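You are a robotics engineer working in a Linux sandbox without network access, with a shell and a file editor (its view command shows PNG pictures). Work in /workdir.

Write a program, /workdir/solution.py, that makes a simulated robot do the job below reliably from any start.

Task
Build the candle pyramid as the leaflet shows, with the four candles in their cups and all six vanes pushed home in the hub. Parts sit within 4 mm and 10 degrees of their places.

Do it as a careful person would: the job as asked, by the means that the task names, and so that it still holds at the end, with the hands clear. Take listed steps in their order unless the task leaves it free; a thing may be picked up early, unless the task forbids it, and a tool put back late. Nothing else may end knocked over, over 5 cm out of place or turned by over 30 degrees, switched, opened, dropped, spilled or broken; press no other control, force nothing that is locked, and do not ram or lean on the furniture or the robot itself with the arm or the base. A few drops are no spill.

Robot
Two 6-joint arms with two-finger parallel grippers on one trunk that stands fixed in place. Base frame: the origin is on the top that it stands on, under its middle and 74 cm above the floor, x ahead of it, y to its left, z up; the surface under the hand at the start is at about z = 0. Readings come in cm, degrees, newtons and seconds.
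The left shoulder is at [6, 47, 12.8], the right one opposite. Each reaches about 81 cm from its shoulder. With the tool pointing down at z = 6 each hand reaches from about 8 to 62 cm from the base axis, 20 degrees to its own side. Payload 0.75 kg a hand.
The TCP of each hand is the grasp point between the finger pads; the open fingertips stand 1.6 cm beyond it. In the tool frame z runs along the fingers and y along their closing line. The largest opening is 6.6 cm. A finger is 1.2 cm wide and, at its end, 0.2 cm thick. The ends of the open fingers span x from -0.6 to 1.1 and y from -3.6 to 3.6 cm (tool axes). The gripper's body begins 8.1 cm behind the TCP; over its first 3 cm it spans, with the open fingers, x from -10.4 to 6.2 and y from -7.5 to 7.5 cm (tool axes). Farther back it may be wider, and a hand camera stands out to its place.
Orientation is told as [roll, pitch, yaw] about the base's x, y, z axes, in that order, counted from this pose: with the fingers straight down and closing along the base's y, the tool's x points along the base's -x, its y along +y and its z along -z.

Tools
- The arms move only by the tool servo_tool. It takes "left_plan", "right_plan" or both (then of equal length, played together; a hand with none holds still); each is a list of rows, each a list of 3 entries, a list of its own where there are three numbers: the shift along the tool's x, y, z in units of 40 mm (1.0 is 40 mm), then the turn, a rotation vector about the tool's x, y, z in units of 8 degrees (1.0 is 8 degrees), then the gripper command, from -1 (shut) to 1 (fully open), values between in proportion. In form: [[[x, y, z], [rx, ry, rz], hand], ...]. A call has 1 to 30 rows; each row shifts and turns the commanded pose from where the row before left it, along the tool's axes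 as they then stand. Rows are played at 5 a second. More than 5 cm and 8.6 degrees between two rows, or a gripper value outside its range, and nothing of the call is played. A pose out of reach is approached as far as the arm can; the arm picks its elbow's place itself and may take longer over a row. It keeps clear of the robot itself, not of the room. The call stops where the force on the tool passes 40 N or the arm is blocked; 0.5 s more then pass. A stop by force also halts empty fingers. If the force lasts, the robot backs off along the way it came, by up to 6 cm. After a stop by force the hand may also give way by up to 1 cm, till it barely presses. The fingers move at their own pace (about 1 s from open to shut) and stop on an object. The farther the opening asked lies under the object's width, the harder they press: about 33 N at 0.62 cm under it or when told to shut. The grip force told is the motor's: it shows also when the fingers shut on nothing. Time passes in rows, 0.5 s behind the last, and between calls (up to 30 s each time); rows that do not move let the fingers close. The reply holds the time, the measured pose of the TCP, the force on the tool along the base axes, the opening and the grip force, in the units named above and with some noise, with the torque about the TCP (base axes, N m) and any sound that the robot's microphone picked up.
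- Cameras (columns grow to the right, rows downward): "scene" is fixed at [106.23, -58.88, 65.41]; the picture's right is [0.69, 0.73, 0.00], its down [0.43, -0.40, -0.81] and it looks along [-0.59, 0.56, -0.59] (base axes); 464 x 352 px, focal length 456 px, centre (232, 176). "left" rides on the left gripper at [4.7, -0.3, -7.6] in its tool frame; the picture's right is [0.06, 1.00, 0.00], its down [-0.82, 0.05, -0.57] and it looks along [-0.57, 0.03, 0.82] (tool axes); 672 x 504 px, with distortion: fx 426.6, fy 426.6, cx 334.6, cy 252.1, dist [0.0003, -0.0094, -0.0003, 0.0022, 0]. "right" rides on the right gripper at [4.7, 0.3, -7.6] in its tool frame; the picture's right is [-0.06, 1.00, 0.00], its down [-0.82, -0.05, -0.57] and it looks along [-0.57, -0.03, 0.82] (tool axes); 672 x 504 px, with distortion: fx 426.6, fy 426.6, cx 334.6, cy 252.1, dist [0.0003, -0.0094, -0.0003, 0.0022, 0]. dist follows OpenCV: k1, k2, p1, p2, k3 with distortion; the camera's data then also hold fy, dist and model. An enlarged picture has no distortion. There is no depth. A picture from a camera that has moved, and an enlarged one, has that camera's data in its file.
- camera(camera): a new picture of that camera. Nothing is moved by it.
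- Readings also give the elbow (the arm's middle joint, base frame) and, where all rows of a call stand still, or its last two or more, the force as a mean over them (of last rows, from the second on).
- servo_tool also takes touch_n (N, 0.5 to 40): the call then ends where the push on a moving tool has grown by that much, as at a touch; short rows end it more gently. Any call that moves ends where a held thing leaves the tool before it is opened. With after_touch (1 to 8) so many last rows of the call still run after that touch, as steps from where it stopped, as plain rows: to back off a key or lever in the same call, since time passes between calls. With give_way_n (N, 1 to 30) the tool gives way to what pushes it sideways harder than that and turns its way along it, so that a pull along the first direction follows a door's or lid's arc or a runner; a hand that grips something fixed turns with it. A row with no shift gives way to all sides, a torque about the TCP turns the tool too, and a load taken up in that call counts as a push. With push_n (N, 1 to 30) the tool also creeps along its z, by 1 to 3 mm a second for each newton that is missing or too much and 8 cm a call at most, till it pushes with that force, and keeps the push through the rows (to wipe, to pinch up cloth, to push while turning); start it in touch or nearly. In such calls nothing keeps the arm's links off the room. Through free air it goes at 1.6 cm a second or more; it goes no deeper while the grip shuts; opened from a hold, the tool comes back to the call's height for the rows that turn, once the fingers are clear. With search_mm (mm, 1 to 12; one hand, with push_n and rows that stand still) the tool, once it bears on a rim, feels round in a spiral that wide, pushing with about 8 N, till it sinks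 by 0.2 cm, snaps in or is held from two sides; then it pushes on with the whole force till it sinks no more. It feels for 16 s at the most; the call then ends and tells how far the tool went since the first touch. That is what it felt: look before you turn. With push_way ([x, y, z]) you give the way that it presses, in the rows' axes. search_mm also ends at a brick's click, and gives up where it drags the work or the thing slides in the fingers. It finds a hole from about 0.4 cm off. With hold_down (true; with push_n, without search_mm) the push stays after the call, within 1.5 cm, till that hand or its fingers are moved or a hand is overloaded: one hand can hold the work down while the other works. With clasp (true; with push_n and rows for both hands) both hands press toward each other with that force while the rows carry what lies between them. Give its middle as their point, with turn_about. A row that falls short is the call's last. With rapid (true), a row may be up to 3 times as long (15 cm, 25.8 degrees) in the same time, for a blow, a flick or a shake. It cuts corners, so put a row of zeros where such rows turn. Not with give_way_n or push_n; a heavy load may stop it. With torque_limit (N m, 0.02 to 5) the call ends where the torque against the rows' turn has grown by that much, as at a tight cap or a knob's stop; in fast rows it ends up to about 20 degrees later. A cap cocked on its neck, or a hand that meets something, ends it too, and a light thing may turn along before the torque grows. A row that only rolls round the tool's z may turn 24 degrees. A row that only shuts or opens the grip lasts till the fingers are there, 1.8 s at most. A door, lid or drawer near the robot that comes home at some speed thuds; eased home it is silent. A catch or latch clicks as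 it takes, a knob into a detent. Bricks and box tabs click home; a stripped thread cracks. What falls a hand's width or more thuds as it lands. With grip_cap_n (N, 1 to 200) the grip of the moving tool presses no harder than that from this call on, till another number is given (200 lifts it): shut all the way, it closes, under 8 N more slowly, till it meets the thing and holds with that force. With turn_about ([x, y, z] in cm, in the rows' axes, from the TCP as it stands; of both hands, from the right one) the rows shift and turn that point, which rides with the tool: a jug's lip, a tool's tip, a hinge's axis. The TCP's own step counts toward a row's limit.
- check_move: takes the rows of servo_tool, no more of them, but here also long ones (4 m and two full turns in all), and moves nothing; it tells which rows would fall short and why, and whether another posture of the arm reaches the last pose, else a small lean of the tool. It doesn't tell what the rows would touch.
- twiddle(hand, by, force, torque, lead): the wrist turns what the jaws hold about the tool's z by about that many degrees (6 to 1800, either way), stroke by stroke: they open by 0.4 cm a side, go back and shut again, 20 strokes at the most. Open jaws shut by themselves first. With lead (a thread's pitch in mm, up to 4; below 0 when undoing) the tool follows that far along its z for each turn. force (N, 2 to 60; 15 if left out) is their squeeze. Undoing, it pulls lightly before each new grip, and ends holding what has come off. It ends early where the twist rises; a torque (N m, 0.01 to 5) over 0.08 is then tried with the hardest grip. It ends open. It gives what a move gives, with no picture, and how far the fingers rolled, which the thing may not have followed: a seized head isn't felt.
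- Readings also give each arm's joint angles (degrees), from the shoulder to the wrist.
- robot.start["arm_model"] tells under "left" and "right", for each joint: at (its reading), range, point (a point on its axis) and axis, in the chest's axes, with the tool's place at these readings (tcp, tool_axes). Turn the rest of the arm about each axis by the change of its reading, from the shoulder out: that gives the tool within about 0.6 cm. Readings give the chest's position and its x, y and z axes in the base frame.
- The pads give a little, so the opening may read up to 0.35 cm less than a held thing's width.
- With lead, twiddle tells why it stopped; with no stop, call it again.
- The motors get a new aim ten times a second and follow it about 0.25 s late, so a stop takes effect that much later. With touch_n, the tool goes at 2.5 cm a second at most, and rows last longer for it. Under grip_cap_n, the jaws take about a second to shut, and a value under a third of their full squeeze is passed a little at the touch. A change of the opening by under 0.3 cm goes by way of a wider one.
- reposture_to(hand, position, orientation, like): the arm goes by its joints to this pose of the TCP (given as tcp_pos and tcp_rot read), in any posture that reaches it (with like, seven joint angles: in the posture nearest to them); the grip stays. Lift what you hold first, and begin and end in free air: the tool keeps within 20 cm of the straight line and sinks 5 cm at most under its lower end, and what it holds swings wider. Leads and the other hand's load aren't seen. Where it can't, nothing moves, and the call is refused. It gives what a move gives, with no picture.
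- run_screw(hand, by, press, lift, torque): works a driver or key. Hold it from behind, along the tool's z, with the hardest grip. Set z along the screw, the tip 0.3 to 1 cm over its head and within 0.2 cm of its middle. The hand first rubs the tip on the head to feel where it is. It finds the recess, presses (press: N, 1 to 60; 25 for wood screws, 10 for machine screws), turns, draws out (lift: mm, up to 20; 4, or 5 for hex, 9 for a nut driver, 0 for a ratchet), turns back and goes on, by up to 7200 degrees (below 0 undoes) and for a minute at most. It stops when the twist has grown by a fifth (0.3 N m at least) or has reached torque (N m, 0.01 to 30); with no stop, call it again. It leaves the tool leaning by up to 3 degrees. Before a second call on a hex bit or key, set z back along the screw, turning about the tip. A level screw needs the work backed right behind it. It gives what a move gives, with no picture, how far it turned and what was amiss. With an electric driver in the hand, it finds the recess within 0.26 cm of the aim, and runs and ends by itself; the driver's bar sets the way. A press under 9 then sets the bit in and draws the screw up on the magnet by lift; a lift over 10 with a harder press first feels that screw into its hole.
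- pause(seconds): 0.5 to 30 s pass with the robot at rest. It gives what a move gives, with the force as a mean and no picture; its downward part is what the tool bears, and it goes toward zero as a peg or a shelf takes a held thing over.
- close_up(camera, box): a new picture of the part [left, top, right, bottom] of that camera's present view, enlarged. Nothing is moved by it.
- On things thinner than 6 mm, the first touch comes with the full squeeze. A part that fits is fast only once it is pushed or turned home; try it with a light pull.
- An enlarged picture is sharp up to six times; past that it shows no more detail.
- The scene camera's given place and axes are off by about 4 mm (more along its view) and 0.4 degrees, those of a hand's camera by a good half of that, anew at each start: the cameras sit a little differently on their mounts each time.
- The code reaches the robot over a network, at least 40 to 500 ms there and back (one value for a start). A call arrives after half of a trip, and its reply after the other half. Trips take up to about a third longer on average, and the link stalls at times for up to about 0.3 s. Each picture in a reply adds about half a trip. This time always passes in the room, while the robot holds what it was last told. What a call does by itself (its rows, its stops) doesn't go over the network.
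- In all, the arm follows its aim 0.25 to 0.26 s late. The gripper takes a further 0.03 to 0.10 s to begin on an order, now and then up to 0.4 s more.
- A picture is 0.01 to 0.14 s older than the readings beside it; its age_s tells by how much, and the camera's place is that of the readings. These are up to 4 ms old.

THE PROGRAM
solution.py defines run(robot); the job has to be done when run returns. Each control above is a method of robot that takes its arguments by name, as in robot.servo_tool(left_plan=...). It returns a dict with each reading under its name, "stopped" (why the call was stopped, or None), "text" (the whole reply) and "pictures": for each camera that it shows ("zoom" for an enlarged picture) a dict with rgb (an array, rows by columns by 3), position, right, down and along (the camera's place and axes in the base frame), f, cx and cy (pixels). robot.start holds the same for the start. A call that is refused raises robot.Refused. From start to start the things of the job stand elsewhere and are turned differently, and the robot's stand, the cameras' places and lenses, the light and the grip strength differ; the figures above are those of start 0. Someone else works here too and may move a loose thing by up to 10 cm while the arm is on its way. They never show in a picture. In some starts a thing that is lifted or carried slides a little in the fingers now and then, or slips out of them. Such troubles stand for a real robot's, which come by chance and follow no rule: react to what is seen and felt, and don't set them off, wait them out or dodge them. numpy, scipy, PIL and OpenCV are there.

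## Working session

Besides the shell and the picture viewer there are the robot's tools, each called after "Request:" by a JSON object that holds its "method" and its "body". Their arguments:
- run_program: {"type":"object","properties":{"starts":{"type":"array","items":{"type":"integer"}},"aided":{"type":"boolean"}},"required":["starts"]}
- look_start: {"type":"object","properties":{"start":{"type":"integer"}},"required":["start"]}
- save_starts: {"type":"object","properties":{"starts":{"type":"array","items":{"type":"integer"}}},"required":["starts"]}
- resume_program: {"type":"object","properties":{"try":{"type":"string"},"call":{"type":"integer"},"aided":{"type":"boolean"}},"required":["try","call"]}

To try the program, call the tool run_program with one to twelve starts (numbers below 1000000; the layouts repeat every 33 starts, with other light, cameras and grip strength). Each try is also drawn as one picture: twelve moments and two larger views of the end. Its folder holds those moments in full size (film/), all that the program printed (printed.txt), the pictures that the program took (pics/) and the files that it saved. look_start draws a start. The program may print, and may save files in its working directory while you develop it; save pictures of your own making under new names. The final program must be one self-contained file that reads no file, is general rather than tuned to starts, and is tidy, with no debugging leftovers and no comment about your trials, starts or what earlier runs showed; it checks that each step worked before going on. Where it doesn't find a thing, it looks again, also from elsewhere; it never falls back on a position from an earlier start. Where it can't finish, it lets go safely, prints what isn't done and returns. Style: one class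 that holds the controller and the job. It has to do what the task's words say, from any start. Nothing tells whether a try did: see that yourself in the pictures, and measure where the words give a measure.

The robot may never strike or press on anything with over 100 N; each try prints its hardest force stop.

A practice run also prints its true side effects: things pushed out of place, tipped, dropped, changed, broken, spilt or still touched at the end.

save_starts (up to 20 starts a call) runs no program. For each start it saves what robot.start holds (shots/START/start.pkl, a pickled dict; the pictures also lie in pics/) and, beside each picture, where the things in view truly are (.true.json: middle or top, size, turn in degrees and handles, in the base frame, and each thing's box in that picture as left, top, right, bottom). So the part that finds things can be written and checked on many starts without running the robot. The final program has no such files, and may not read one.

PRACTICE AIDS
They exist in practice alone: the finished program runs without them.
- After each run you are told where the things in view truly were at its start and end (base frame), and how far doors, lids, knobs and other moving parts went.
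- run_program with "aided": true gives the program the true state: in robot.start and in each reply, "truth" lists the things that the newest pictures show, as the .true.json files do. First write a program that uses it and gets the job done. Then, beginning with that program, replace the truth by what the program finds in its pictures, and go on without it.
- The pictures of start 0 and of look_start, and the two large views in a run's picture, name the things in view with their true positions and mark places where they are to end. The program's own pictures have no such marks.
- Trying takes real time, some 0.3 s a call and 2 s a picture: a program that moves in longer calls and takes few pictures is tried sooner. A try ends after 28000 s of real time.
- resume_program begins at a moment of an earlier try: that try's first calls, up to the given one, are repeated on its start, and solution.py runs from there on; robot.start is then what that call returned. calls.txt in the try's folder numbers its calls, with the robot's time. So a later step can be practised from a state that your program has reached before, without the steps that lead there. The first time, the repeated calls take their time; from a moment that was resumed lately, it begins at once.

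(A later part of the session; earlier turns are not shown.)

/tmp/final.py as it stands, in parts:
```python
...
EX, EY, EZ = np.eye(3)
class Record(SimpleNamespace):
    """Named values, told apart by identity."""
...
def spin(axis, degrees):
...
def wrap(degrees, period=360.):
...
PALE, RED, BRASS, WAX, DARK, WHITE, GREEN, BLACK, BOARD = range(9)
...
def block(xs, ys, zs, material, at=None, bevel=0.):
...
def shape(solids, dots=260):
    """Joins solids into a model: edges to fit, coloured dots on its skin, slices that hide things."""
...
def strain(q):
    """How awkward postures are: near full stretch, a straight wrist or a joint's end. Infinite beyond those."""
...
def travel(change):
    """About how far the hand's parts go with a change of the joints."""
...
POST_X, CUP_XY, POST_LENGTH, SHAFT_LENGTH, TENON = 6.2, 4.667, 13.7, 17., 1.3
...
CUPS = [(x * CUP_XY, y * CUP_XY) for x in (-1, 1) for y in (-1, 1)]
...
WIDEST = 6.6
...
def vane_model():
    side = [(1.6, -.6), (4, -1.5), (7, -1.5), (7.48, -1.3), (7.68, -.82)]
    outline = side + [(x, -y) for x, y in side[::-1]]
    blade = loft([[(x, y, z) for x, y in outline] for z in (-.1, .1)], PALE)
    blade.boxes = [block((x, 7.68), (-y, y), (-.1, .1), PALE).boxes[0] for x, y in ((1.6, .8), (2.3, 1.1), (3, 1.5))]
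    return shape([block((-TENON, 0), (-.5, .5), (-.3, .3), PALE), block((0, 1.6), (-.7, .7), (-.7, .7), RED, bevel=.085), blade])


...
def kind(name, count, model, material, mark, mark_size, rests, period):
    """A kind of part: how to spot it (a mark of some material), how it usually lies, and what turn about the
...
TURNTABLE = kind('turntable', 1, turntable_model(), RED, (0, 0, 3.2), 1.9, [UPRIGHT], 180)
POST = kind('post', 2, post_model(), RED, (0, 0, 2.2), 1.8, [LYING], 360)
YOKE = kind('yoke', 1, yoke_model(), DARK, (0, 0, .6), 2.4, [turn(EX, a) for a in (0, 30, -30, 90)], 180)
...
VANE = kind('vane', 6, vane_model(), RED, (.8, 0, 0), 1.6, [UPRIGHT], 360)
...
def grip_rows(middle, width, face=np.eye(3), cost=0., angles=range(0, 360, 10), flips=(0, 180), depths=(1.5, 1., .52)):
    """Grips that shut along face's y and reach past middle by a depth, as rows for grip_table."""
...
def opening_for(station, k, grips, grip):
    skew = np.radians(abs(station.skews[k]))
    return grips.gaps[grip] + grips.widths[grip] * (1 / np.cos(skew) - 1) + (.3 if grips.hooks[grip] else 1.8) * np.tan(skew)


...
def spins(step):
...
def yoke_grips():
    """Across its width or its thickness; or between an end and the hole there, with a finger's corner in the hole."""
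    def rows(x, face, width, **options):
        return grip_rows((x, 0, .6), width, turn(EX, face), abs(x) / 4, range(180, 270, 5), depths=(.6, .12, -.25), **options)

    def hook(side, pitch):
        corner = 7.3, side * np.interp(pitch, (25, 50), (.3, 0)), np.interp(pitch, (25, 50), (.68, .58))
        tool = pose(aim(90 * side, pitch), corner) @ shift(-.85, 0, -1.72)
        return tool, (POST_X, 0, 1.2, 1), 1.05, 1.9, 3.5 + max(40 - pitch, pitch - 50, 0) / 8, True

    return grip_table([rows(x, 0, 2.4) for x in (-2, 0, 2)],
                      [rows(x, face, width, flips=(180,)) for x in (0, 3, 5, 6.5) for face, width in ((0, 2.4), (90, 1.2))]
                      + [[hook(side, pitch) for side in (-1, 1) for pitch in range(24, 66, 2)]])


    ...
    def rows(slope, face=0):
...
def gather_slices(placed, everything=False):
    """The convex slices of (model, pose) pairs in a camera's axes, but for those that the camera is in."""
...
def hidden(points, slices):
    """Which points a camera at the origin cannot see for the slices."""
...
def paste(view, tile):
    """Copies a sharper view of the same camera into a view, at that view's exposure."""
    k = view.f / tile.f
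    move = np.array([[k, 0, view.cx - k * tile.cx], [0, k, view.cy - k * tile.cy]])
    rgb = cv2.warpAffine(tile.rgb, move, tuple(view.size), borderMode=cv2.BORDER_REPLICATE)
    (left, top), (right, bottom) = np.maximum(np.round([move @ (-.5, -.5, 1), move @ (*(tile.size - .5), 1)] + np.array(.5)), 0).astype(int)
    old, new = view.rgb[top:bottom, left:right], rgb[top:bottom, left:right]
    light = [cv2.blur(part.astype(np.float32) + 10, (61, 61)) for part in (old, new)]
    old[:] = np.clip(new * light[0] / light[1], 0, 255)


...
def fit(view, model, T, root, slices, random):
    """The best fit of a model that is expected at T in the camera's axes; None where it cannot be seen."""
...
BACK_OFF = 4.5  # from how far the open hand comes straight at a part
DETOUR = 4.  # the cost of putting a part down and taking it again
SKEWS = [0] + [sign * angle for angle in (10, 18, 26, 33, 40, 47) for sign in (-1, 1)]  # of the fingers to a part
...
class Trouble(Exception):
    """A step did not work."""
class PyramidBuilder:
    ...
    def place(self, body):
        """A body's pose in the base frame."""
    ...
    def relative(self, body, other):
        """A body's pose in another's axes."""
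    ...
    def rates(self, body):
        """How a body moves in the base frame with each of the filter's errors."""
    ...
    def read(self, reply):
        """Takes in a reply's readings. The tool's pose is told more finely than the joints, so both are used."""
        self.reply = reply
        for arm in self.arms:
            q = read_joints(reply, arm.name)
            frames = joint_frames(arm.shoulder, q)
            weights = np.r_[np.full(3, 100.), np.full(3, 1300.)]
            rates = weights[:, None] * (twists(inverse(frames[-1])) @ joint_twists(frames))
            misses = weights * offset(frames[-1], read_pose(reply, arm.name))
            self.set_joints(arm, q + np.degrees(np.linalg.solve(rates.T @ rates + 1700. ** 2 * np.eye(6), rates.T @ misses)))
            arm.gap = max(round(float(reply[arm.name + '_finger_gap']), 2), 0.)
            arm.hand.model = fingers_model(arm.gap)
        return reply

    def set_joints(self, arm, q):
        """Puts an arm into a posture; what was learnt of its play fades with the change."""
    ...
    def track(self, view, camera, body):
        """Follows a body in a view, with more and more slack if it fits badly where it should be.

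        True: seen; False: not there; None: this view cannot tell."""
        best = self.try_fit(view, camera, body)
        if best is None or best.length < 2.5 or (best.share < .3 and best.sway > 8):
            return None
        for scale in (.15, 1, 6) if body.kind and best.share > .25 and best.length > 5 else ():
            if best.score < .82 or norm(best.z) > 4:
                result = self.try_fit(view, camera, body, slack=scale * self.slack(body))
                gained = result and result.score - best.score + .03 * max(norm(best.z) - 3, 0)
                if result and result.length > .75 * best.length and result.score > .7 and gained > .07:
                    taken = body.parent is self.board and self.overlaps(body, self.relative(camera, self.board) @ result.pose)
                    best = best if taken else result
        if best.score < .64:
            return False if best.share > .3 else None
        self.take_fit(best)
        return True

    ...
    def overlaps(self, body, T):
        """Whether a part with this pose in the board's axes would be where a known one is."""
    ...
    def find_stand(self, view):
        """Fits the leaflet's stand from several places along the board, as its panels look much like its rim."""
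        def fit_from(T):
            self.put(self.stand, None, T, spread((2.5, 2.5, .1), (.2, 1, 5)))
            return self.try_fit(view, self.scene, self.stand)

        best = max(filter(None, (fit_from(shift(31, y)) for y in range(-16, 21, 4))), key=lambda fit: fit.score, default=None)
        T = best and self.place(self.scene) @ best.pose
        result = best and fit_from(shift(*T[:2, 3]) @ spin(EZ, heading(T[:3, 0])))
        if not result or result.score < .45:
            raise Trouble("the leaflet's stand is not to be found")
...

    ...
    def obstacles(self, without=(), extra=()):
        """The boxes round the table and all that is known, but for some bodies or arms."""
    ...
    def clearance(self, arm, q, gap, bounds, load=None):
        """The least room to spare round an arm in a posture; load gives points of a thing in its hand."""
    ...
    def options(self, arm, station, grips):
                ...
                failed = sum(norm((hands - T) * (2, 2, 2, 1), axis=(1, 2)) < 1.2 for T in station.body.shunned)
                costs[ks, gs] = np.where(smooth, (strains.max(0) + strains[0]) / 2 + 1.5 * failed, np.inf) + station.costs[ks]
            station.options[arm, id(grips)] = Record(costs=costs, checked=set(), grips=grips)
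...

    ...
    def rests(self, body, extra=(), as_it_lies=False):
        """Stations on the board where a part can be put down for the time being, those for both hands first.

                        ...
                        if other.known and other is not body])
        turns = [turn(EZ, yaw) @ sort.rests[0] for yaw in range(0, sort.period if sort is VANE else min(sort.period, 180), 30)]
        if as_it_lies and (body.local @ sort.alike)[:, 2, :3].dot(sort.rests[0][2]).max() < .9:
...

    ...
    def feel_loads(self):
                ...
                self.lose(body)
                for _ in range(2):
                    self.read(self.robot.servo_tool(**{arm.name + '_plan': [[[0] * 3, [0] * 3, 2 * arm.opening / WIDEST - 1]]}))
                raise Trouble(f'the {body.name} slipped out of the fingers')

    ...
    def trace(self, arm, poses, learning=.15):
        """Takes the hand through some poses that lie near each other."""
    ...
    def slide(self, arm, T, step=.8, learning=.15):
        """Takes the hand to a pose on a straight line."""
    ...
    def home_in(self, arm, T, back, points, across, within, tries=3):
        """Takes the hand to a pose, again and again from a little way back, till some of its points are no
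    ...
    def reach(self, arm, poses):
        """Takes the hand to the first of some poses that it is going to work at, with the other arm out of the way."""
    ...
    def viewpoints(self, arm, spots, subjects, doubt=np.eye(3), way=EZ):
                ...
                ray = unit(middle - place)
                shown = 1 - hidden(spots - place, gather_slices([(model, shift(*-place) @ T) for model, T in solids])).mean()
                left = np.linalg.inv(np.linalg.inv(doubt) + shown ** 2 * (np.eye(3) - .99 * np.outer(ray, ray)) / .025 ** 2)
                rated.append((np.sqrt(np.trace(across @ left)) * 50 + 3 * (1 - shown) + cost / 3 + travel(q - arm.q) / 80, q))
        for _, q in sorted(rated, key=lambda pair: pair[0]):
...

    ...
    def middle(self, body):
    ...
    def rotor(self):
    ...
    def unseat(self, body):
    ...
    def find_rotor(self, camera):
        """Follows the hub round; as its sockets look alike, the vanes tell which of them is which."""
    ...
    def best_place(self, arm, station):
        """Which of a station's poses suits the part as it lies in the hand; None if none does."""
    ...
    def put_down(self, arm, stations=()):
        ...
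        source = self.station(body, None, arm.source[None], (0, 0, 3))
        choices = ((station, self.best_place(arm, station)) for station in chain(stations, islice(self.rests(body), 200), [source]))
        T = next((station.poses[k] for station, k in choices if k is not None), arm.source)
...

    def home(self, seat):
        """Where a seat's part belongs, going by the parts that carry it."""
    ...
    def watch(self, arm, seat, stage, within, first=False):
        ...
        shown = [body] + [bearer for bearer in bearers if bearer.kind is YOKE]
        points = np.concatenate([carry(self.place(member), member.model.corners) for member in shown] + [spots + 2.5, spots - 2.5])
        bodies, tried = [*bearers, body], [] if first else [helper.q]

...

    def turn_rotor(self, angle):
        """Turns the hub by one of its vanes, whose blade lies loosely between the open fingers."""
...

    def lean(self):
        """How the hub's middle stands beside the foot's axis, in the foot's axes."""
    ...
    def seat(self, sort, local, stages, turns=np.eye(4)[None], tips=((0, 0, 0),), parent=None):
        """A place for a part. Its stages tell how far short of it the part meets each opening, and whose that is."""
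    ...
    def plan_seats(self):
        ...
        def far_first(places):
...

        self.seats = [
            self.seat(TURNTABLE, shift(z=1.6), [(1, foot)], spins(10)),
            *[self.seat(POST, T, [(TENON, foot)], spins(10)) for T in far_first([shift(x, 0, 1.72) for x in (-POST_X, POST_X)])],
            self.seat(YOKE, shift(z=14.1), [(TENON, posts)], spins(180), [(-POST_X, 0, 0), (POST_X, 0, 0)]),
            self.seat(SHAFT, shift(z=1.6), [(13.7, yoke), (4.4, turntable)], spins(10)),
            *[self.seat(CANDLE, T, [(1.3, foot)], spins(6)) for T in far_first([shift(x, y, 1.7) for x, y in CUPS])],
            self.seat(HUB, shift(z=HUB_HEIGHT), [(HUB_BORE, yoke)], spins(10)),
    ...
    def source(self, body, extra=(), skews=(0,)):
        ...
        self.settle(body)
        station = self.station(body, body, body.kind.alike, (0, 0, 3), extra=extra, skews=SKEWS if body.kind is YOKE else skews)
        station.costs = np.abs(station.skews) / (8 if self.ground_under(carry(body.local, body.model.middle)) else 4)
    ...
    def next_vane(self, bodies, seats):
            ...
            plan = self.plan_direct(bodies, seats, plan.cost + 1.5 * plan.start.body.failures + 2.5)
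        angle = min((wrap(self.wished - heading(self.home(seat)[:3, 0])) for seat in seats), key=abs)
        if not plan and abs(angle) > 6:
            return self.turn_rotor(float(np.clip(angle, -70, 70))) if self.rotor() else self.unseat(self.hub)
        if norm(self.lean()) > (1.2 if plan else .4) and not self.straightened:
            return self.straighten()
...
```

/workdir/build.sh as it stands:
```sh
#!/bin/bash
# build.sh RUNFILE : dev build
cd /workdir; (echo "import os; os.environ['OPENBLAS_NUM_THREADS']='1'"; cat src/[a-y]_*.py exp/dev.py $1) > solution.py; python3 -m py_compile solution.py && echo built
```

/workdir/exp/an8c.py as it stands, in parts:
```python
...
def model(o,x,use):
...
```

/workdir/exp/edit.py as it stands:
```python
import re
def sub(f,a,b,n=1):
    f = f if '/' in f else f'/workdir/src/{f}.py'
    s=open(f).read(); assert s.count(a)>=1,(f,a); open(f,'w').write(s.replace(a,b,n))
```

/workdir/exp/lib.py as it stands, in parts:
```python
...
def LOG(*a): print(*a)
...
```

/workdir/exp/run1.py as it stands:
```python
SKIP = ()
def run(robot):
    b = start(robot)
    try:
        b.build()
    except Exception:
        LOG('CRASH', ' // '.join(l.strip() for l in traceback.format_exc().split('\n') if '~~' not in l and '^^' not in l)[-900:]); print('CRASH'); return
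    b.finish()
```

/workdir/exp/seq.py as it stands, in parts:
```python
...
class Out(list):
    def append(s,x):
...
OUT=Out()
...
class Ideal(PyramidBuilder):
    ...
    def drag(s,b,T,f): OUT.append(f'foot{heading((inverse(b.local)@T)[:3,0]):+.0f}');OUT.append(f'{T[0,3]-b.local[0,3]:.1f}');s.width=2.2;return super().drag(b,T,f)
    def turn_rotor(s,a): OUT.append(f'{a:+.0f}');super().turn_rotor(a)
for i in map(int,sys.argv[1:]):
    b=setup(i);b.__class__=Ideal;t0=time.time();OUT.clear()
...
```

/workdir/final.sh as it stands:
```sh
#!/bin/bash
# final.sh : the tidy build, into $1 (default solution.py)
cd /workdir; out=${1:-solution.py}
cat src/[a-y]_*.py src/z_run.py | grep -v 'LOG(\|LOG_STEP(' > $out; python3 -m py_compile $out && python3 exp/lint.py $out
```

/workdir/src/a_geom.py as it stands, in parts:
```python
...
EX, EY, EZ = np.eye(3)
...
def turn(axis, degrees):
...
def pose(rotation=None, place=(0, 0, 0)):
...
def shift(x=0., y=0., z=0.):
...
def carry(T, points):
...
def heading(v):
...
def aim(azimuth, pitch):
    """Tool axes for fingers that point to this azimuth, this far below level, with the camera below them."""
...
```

```bash
cd /workdir/exp; cat > t30.py <<'E'
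import sys; sys.argv=['x']
exec(open('seq.py').read().replace("for i in map(int,sys.argv[1:]):","class Ideal(Ideal):\n    def turn_rotor(s,a):\n        global B; B=s\n        try: super().turn_rotor(a)\n        except Trouble: raise KeyboardInterrupt\nfor i in []:"))
src=open('seq.py').read().split("for i in map(int,sys.argv[1:]):")[1]
try: exec("for i in [19]:"+src)
except KeyboardInterrupt: pass
b=B; self=b
print(OUT); print('foot',b.place(b.foot)[:3,3],heading(b.place(b.foot)[:3,0]),'stand',b.stand.local[:3,3],'vane heading',[heading(b.place(v)[:3,0]) for v in b.rotor()],'wished',b.wished)
for angle in (60,30,-60,-30):
  centre, gap, lead = self.middle(self.hub), 4.4, 7 * np.sign(angle)
  turns = np.r_[np.linspace(0, angle + lead, int(abs(angle) / 4) + 4), angle + lead / 2, angle]
  around, choices = self.obstacles([*self.arms, self.hub, *self.rotor()]), []
  for vane, arm, pitch, share in product(self.rotor(), self.arms, (20,35, 50, 65, 80), (1, .5,0)):
    tip = carry(self.place(vane), (5.9 - 1 / np.tan(np.radians(pitch)), 0, 0)) - 1.3 * EZ - centre
    poses = [pose(aim(heading(-tip) + angle / 2 + share * (a - angle / 2), pitch), centre + turn(EZ, a) @ tip)@ shift(-.37, 0, -1.72) for a in turns]
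    poses = [poses[0] @ shift(z=-BACK_OFF), *poses, poses[-1] @ shift(z=-BACK_OFF)]
    postures = self.postures(arm, np.array(poses))
    if np.isfinite(postures).all():
        print(angle,arm.name,pitch,share,'jump',np.abs(np.diff(postures, axis=0)).max().round(0),'strain',strain(postures).max().round(1),'q0',postures[1].round(0),'q1',postures[-2].round(0),'room',round(self.clearance(arm, postures[1], gap, self.obstacles(self.arms)),2),round(min(self.clearance(arm, q, gap, around) - 1 for q in postures[::2]),2))
E
timeout 560 python3 t30.py
```

```text
Traceback (most recent call last):
  File "/workdir/exp/t30.py", line 3, in <module>
    src=open('seq.py').read().split("for i in map(int,sys.argv[1:]):")[1]
        ~~~~^^^^^^^^^^
FileNotFoundError: [Errno 2] No such file or directory: 'seq.py'
```

```bash
cd /workdir/exp; sed -i "s#open('seq.py').read().split#open('/workdir/exp/seq.py').read().split#" t30.py; timeout 560 python3 t30.py
```

```text
['yoR7>k-33', 'tuR1', 'poR2', 'poR2', 'yoL2', 'shR3', 'caR0>', 'caL4', 'caR0>', 'caL0', 'caR0', 'caR0', 'huR1', 'vaL1', '+60']
foot [53.7 -7.6  1.4] 148.0 stand [28.3  0.7  0. ] vane heading [147.99999999999994] wished 148.0
60 right 20 0.5 jump 6.0 strain 1.2 q0 [ 64.  40.  57. -71.  79.  94.] q1 [ 55.  12. 103. -89.  39. 106.] room -0.21 -1.08
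60 right 20 0 jump 5.0 strain 1.0 q0 [ 63.  29.  76. -75.  61.  97.] q1 [ 59.  19.  92. -80.  57. 103.] room -0.21 1.27
60 right 35 0.5 jump 6.0 strain 0.7 q0 [ 63.  42.  44. -54.  84.  81.] q1 [ 53.  10.  95. -54.  41.  72.] room -1.13 -1.71
60 right 35 0 jump 5.0 strain 0.5 q0 [ 61.  30.  65. -54.  65.  78.] q1 [ 57.  17.  86. -56.  58.  83.] room -0.11 1.75
60 right 50 0 jump 6.0 strain 0.2 q0 [ 58.  35.  48. -35.  77.  62.] q1 [ 53.  19.  75. -35.  66.  64.] room -0.01 1.75
30 left 20 0.5 jump 9.0 strain 1.4 q0 [-61.  31.  74.  76.  35. -87.] q1 [-67.  45.  48.  68.  58. -81.] room 0.68 -3.46
30 left 20 0 jump 9.0 strain 0.8 q0 [-63.  34.  68.  73.  45. -87.] q1 [-65.  39.  58.  70.  48. -82.] room 0.22 0.29
30 left 35 0 jump 8.0 strain 0.9 q0 [-61.  35.  57.  46.  53. -61.] q1 [-64.  43.  43.  44.  60. -58.] room 0.39 -1.32
30 right 20 0.5 jump 7.0 strain 1.2 q0 [ 65.  49.  42. -70.  89.  90.] q1 [ 63.  28.  78. -74.  69. 100.] room -4.86 -5.4
30 right 20 0 jump 5.0 strain 0.8 q0 [ 64.  40.  57. -71.  79.  94.] q1 [ 64.  33.  69. -72.  77.  99.] room -0.21 -1.08
30 right 35 0 jump 6.0 strain 0.7 q0 [ 63.  42.  44. -54.  84.  81.] q1 [ 62.  31.  62. -55.  79.  87.] room -1.13 -1.71
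-60 left 20 0.5 jump 84.0 strain inf q0 [-52.  25.  83.  67.   5. -68.] q1 [-34.  36.  64. -72.  43.  83.] room 0.24 1.75
-60 left 20 0 jump 11.0 strain 2.9 q0 [-45.  26.  81. -78.  16.  84.] q1 [-39.  30.  75. -73.  23.  80.] room -0.17 1.75
-60 left 35 0.5 jump 8.0 strain 0.6 q0 [-52.  26.  72.   9.  28. -11.] q1 [-35.  39.  50. -43.  54.  57.] room 0.48 1.75
-60 left 35 0 jump 8.0 strain 0.2 q0 [-47.  27.  71. -25.  31.  30.] q1 [-39.  32.  61. -32.  38.  40.] room -0.15 1.75
-60 left 50 0 jump 8.0 strain 2.9 q0 [-48.  35.  49. -11.  58.  17.] q1 [-40.  44.  33. -15.  66.  24.] room 0.11 1.75
-30 left 20 1 jump 122.0 strain inf q0 [-58.  28.  79.  78.  25. -86.] q1 [-42.  27.  81. -79.  19.  85.] room 0.83 1.75
-30 left 20 0.5 jump 65.0 strain inf q0 [-55.  26.  82.  78.  15. -83.] q1 [-45.  25.  83. -77.   9.  80.] room 0.71 1.75
-30 left 20 0 jump 66.0 strain inf q0 [-52.  25.  83.  67.   5. -68.] q1 [-48.  25.  83.  29.   2. -29.] room 0.24 1.75
-30 left 35 1 jump 12.0 strain 0.3 q0 [-57.  28.  68.  35.  37. -45.] q1 [-42.  27.  70. -30.  34.  38.] room 0.83 1.75
-30 left 35 0.5 jump 8.0 strain 0.3 q0 [-55.  27.  71.  25.  31. -30.] q1 [-45.  26.  72. -17.  29.  20.] room 0.76 1.75
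-30 left 35 0 jump 8.0 strain 0.3 q0 [-52.  26.  72.   9.  28. -11.] q1 [-48.  25.  73.   1.  27.  -1.] room 0.48 1.75
-30 left 50 1 jump 7.0 strain 0.2 q0 [-56.  36.  46.  17.  61. -27.] q1 [-43.  35.  49. -14.  59.  22.] room 0.85 1.75
-30 left 50 0.5 jump 7.0 strain 0.0 q0 [-54.  35.  49.  11.  58. -17.] q1 [-45.  34.  51.  -7.  56.  11.] room 0.78 1.75
-30 left 50 0 jump 7.0 strain 0.0 q0 [-52.  34.  51.   4.  56.  -6.] q1 [-47.  33.  52.   0.  55.  -0.] room 0.57 1.75
```

```bash
cd /workdir; python3 - <<'E'
exec(open('/workdir/exp/edit.py').read())
s=open('src/i_hand.py').read()
a=s.index('    def turn_rotor(self, angle):'); b=s.index('    def lean(self):')
s=s[:a]+'''    def plan_turn(self, angle):
        """An arm and the poses of its hand that turn the hub by a vane, its blade loosely between the open fingers."""
        centre, lead = self.middle(self.hub), 7 * np.sign(angle)
        turns = np.r_[np.linspace(0, angle + lead, int(abs(angle) / 4) + 4), angle + lead / 2, angle]
        around, choices = self.obstacles([*self.arms, self.hub, *self.rotor()]), []
        for vane, arm, pitch, share in product(self.rotor(), self.arms, (35, 50, 65, 80), (1, .5)):
            tip = carry(self.place(vane), (5.9 - 1 / np.tan(np.radians(pitch)), 0, 0)) - 1.3 * EZ - centre
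            poses = [pose(aim(heading(-tip) + angle / 2 + share * (a - angle / 2), pitch), centre + turn(EZ, a) @ tip)
                     @ shift(-.37, 0, -1.72) for a in turns]
            poses = [poses[0] @ shift(z=-BACK_OFF), *poses, poses[-1] @ shift(z=-BACK_OFF)]
            postures = self.postures(arm, np.array(poses))
            if np.abs(np.diff(postures, axis=0)).max() < 20:
                choices.append((strain(postures).max() + travel(postures[0] - arm.q) / 60 - share, arm, poses, postures))
        for cost, arm, poses, postures in sorted(choices, key=lambda choice: choice[0]):
            rooms = chain((self.clearance(arm, q, BLADE_GAP, self.obstacles(self.arms)) for q in postures[1:2]),
                          (self.clearance(arm, q, BLADE_GAP, around) - 1 for q in postures[::2]))
            if cost < 12 and all(room > .15 for room in rooms):
                return Record(arm=arm, poses=poses, angle=angle)

    def turn_rotor(self, angles):
        """Turns the hub toward the first of some angles that a hand can turn it to, if need be only half way."""
        steps = (self.plan_turn(share * float(np.clip(angle, -70, 70))) for share in (1, .5) for angle in angles)
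        plan = next(filter(None, steps), None)
        if not plan:
            raise Trouble('no hand gets at a vane to turn the hub')
        LOG('turn', plan.angle, plan.arm.name)
        arm, poses = plan.arm, plan.poses
        arm.opening = BLADE_GAP
        self.reach(arm, poses[::2])
        self.home_in(arm, poses[0] @ shift(z=1), -poses[0][:3, 2], [(0, 0, 1.7)], np.eye(3), .35, tries=2)
        self.slide(arm, poses[1])
        self.hub.local = self.hub.local @ spin(EZ, plan.angle)
        self.trace(arm, poses[2:-1])
        self.slide(arm, poses[-1])
        self.find_rotor(self.scene)

'''+s[b:]
open('src/i_hand.py','w').write(s)
sub('d_state','''DETOUR = 4.''','''BLADE_GAP = 4.4  # the opening at which the fingers go loosely round a vane's blade
DETOUR = 4.''')
sub('j_job','''        angle = min((wrap(self.wished - heading(self.home(seat)[:3, 0])) for seat in seats), key=abs)
        if not plan and abs(angle) > 6:
            return self.turn_rotor(float(np.clip(angle, -70, 70))) if self.rotor() else self.unseat(self.hub)
''','''        angles = sorted((wrap(self.wished - heading(self.home(seat)[:3, 0])) for seat in seats), key=abs)
        angles = [angle for angle in angles[:2] if abs(angle) < abs(angles[0]) + 35]
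        if not plan and abs(angles[0]) > 6:
            return self.turn_rotor(angles) if self.rotor() else self.unseat(self.hub)
''')
sub('/workdir/exp/seq.py',"    def turn_rotor(s,a): OUT.append(f'{a:+.0f}');super().turn_rotor(a)","    def plan_turn(s,a):\n        r=super().plan_turn(a);OUT.append(f'{a:+.0f}'+('' if r else 'x'));return r")
# long lines
sub('a_parts','''    return shape([block((-TENON, 0), (-.5, .5), (-.3, .3), PALE), block((0, 1.6), (-.7, .7), (-.7, .7), RED, bevel=.085), blade])''','''    tenon, collar = block((-TENON, 0), (-.5, .5), (-.3, .3), PALE), block((0, 1.6), (-.7, .7), (-.7, .7), RED, bevel=.085)
    return shape([tenon, collar, blade])''')
sub('a_parts','''    return grips.gaps[grip] + grips.widths[grip] * (1 / np.cos(skew) - 1) + (.3 if grips.hooks[grip] else 1.8) * np.tan(skew)''','''    finger = .3 if grips.hooks[grip] else 1.8
    return grips.gaps[grip] + grips.widths[grip] * (1 / np.cos(skew) - 1) + finger * np.tan(skew)''')
sub('a_parts','''        return grip_rows((x, 0, .6), width, turn(EX, face), abs(x) / 4, range(180, 270, 5), depths=(.6, .12, -.25), **options)''','''        return grip_rows((x, 0, .6), width, turn(EX, face), abs(x) / 4, range(180, 270, 5), flips, (.6, .12, -.25))''')
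sub('a_parts','def rows(x, face, width, **options):','def rows(x, face, width, flips):')
sub('a_parts','[rows(x, 0, 2.4) for x in (-2, 0, 2)]','[rows(x, 0, 2.4, (0, 180)) for x in (-2, 0, 2)]')
sub('a_parts','rows(x, face, width, flips=(180,))','rows(x, face, width, (180,))')
sub('b_view','''    (left, top), (right, bottom) = np.maximum(np.round([move @ (-.5, -.5, 1), move @ (*(tile.size - .5), 1)] + np.array(.5)), 0).astype(int)''','''    corners = np.array([move @ (-.5, -.5, 1), move @ (*(tile.size - .5), 1)])
    (left, top), (right, bottom) = np.maximum(np.round(corners + .5), 0).astype(int)''')
sub('d_state','''            self.set_joints(arm, q + np.degrees(np.linalg.solve(rates.T @ rates + 1700. ** 2 * np.eye(6), rates.T @ misses)))''','''            change = np.linalg.solve(rates.T @ rates + 1700. ** 2 * np.eye(6), rates.T @ misses)
            self.set_joints(arm, q + np.degrees(change))''')
sub('e_look','''                    taken = body.parent is self.board and self.overlaps(body, self.relative(camera, self.board) @ result.pose)
                    best = best if taken else result''','''                    on_board = self.relative(camera, self.board) @ result.pose
                    best = best if body.parent is self.board and self.overlaps(body, on_board) else result''')
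sub('e_look','''        best = max(filter(None, (fit_from(shift(31, y)) for y in range(-16, 21, 4))), key=lambda fit: fit.score, default=None)''','''        results = [fit_from(shift(31, y)) for y in range(-16, 21, 4)]
        best = max(filter(None, results), key=lambda result: result.score, default=None)''')
sub('f_plan','''                costs[ks, gs] = np.where(smooth, (strains.max(0) + strains[0]) / 2 + 1.5 * failed, np.inf) + station.costs[ks]''','''                cost = (strains.max(0) + strains[0]) / 2 + 1.5 * failed + station.costs[ks]
                costs[ks, gs] = np.where(smooth, cost, np.inf)''')
sub('f_plan','''        turns = [turn(EZ, yaw) @ sort.rests[0] for yaw in range(0, sort.period if sort is VANE else min(sort.period, 180), 30)]''','''        period = sort.period if sort is VANE else min(sort.period, 180)
        turns = [turn(EZ, yaw) @ sort.rests[0] for yaw in range(0, period, 30)]''')
sub('g_move','''                for _ in range(2):
                    self.read(self.robot.servo_tool(**{arm.name + '_plan': [[[0] * 3, [0] * 3, 2 * arm.opening / WIDEST - 1]]}))''','''                still = {arm.name + '_plan': [[[0] * 3, [0] * 3, 2 * arm.opening / WIDEST - 1]]}
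                for _ in range(2):
                    self.read(self.robot.servo_tool(**still))''')
sub('g_move','''                shown = 1 - hidden(spots - place, gather_slices([(model, shift(*-place) @ T) for model, T in solids])).mean()
''','''                slices = gather_slices([(model, shift(*-place) @ T) for model, T in solids])
                shown = 1 - hidden(spots - place, slices).mean()
''')
sub('g_move','''                rated.append((np.sqrt(np.trace(across @ left)) * 50 + 3 * (1 - shown) + cost / 3 + travel(q - arm.q) / 80, q))''','''                effort = cost / 3 + travel(q - arm.q) / 80
                rated.append((50 * np.sqrt(np.trace(across @ left)) + 3 * (1 - shown) + effort, q))''')
sub('i_hand','''        choices = ((station, self.best_place(arm, station)) for station in chain(stations, islice(self.rests(body), 200), [source]))''','''        stations = chain(stations, islice(self.rests(body), 200), [source])
        choices = ((station, self.best_place(arm, station)) for station in stations)''')
sub('i_hand','''        points = np.concatenate([carry(self.place(member), member.model.corners) for member in shown] + [spots + 2.5, spots - 2.5])''','''        corners = [carry(self.place(member), member.model.corners) for member in shown]
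        points = np.concatenate([*corners, spots + 2.5, spots - 2.5])''')
sub('j_job','''        self.seats = [
            self.seat(TURNTABLE, shift(z=1.6), [(1, foot)], spins(10)),
            *[self.seat(POST, T, [(TENON, foot)], spins(10)) for T in far_first([shift(x, 0, 1.72) for x in (-POST_X, POST_X)])],''','''        sockets, cups = [shift(x, 0, 1.72) for x in (-POST_X, POST_X)], [shift(x, y, 1.7) for x, y in CUPS]
        self.seats = [
            self.seat(TURNTABLE, shift(z=1.6), [(1, foot)], spins(10)),
            *[self.seat(POST, T, [(TENON, foot)], spins(10)) for T in far_first(sockets)],''')
sub('j_job','for T in far_first([shift(x, y, 1.7) for x, y in CUPS])],','for T in far_first(cups)],')
sub('j_job','''        station = self.station(body, body, body.kind.alike, (0, 0, 3), extra=extra, skews=SKEWS if body.kind is YOKE else skews)''','''        skews = SKEWS if body.kind is YOKE else skews
        station = self.station(body, body, body.kind.alike, (0, 0, 3), extra=extra, skews=skews)''')
E
./final.sh /tmp/final.py; cat exp/seqA.out exp/seqB.out | cut -c1-170 | grep  "^\(23\|25\|27\|16\|18\|24\|26\) "; ps aux | grep seq.py | wc -l; cd exp; timeout 400 python3 seq.py 19
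```

```text
unused globals ['run']
unused methods Record []
unused methods Trouble []
unused methods PyramidBuilder []
unused fields []
2553 lines; long: []
23 yoR5>h tuR1 poR2 poR2 yoR0 shR3 caR0> caL1 caR0 caR1 caR0 huR1 vaL1 +60 vaL1 +60 vaL1 +60 vaL1 +60 vaL1 +60 vaL2 92s 169MB 
25 tuR1 poR2 poR2 yoL1 shR3 caR0> caL1 caR1 caR2 caR0 huR1 vaL0 vaL0 -70 vaL0 vaL2 -70 vaL1 -70 vaL1 118s 169MB 
16 tuR2 poR2 poR2 yoL0 shR3 caL2 caR0> caL1 caR0 caR0 huL1 vaL0 vaL0 vaL2 +70 vaL0 +70 vaL0 +70 vaL0 93s 164MB 
18 tuR0 poR2 poR2 yoL6k26 shR3 caR0> caL2 caR0 caR1 caR0 huR1 vaL0 +60 vaL0 +60 vaL0 +60 vaL0 +60 vaL1 +60 vaL1 103s 164MB 
3
19 yoR7>k-33 tuR1 poR2 poR2 yoL2 shR3 caR0> caL4 caR0> caL0 caR0 caR0 huR1 vaL1 +60x -60 vaL1 -60 vaL1 -60 vaL2 -60 vaL2 -60 vaL2 121s 136MB 
```

```bash
cd /workdir; sleep 100; cat exp/seqA.out exp/seqB.out | cut -c1-170 | grep  "^\(27\|24\|26\) "; pkill -f seq.py; ./build.sh exp/run1.py; cat exp/replay.py | head -30
```

```text
27 tuR2 poR2 poR3 yoR0 shR3 caR1> caL2 caR0 caR3> caL3 caR0 huR1 vaL0 +60 vaL0 +60 vaL0 +70 vaL0 vaL2 +70 vaL3 170s 169MB 
24 yoL4>h tuR3 poR5* poR2 yoL2 shR4 caR0> caL0 caR0> caL0 caR1 caR0 huR2 vaL0 -60 vaL0 -60 vaL0 -60 vaL0 -60 vaL1 -50 vaL1 93s 164MB 
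26 tuR1 poR2 poR2 yoL3k10 shR3 caR0> caL0 caR0> caL0 caR0 caR0 huR1 vaL0 vaL0 vaL1 +70 vaL0 +70 vaL0 +70 vaL0 90s 164MB 
built
from ck import *
import json
def pic(path):
    d=json.load(open(path+'.json'));d['rgb']=cv2.imread(path+'.png')[...,::-1].copy();return d
class Rb:
    def __init__(s,D,first):
        s.D=D;s.names=[os.path.basename(f)[:-4] for f in sorted(glob.glob(D+'/pics/*.png')) if int(os.path.basename(f).split('_')[0])>=first]
    def camera(s,camera):
        n=s.names.pop(0);assert camera in n,n
        return {'pictures':{camera:pic(s.D+'/pics/'+n)}}
    def close_up(s,camera,box):
        n=s.names.pop(0);assert 'zoom' in n,n
        return {'pictures':{'zoom':pic(s.D+'/pics/'+n)}}
def hand_view(b,D,name):
    arm=b.left if 'left' in name else b.right;P=pic(D+'/pics/'+name);s=-arm.side
    nominal=pose(np.array([(.06*-s,1,0),(-.82,.05*-s,-.57),(-.57,.03*-s,.82)]).T,(4.7,.3*s,-7.6));u,_,w=np.linalg.svd(nominal[:3,:3]);nominal[:3,:3]=u@w
    b.set_joints(arm,joint_angles(arm.shoulder,picture_pose(P)@inverse(nominal)));b.loosen(arm.hand,spread(.2,.4))
    b.robot=Rb(D,int(name.split('_')[0]));return arm,b.picture(arm.camera)
def scores(b,v,cam):
    return ' '.join(f'{p.name[:4]}{r.score:.2f}' for p in b.parts if p.known for r in [b.try_fit(v,cam,p)] if r and r.share>.3)
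def errors(b,i):
    sys.path.insert(0,'/workdir');import tr;cwd=os.getcwd();os.chdir('/workdir');truth=tr.truth(i%33);os.chdir(cwd)
    out=[];d0=None
    for p in b.parts:
        if not p.known: out.append(p.name+' MISSING');continue
        c=b.middle(p);t=min([t for t in truth if NAME.get(t['name'])==p.name],key=lambda t:norm(c-t['centre']));d=c-t['centre']
        if d0 is None: d0=d*(1,1,0)
        if norm(d-d0)<5: out.append(f"{p.name[:2]}{norm((d-d0)[:2]):.1f}/{d[2]:.1f}".replace('0.','.')+(f"/t{angle_between(b.place(p)[:3,2],EZ):.0f}:{t['tilt']}" if p.name in('hub','yoke','turntable') else ''))
    return ' '.join(out)
```

```bash
cd /workdir/exp; timeout 300 python3 off1.py 100 2>&1 | tail -8 | cut -c1-300
```

```text
candle adopt False 0.84
candle adopt False 0.83
turntable adopt True 0.91
100 13.3s fo1.0 tu1.1/t0:0 po1.2 po1.1 yo1.1/t90:90 sh1.1 ca1.2 ca1.1 ca1.2 ca1.1 hu1.1/t0:0 va5.7 va0.8 va0.9 va0.8 va0.9 n5 va0.9
```

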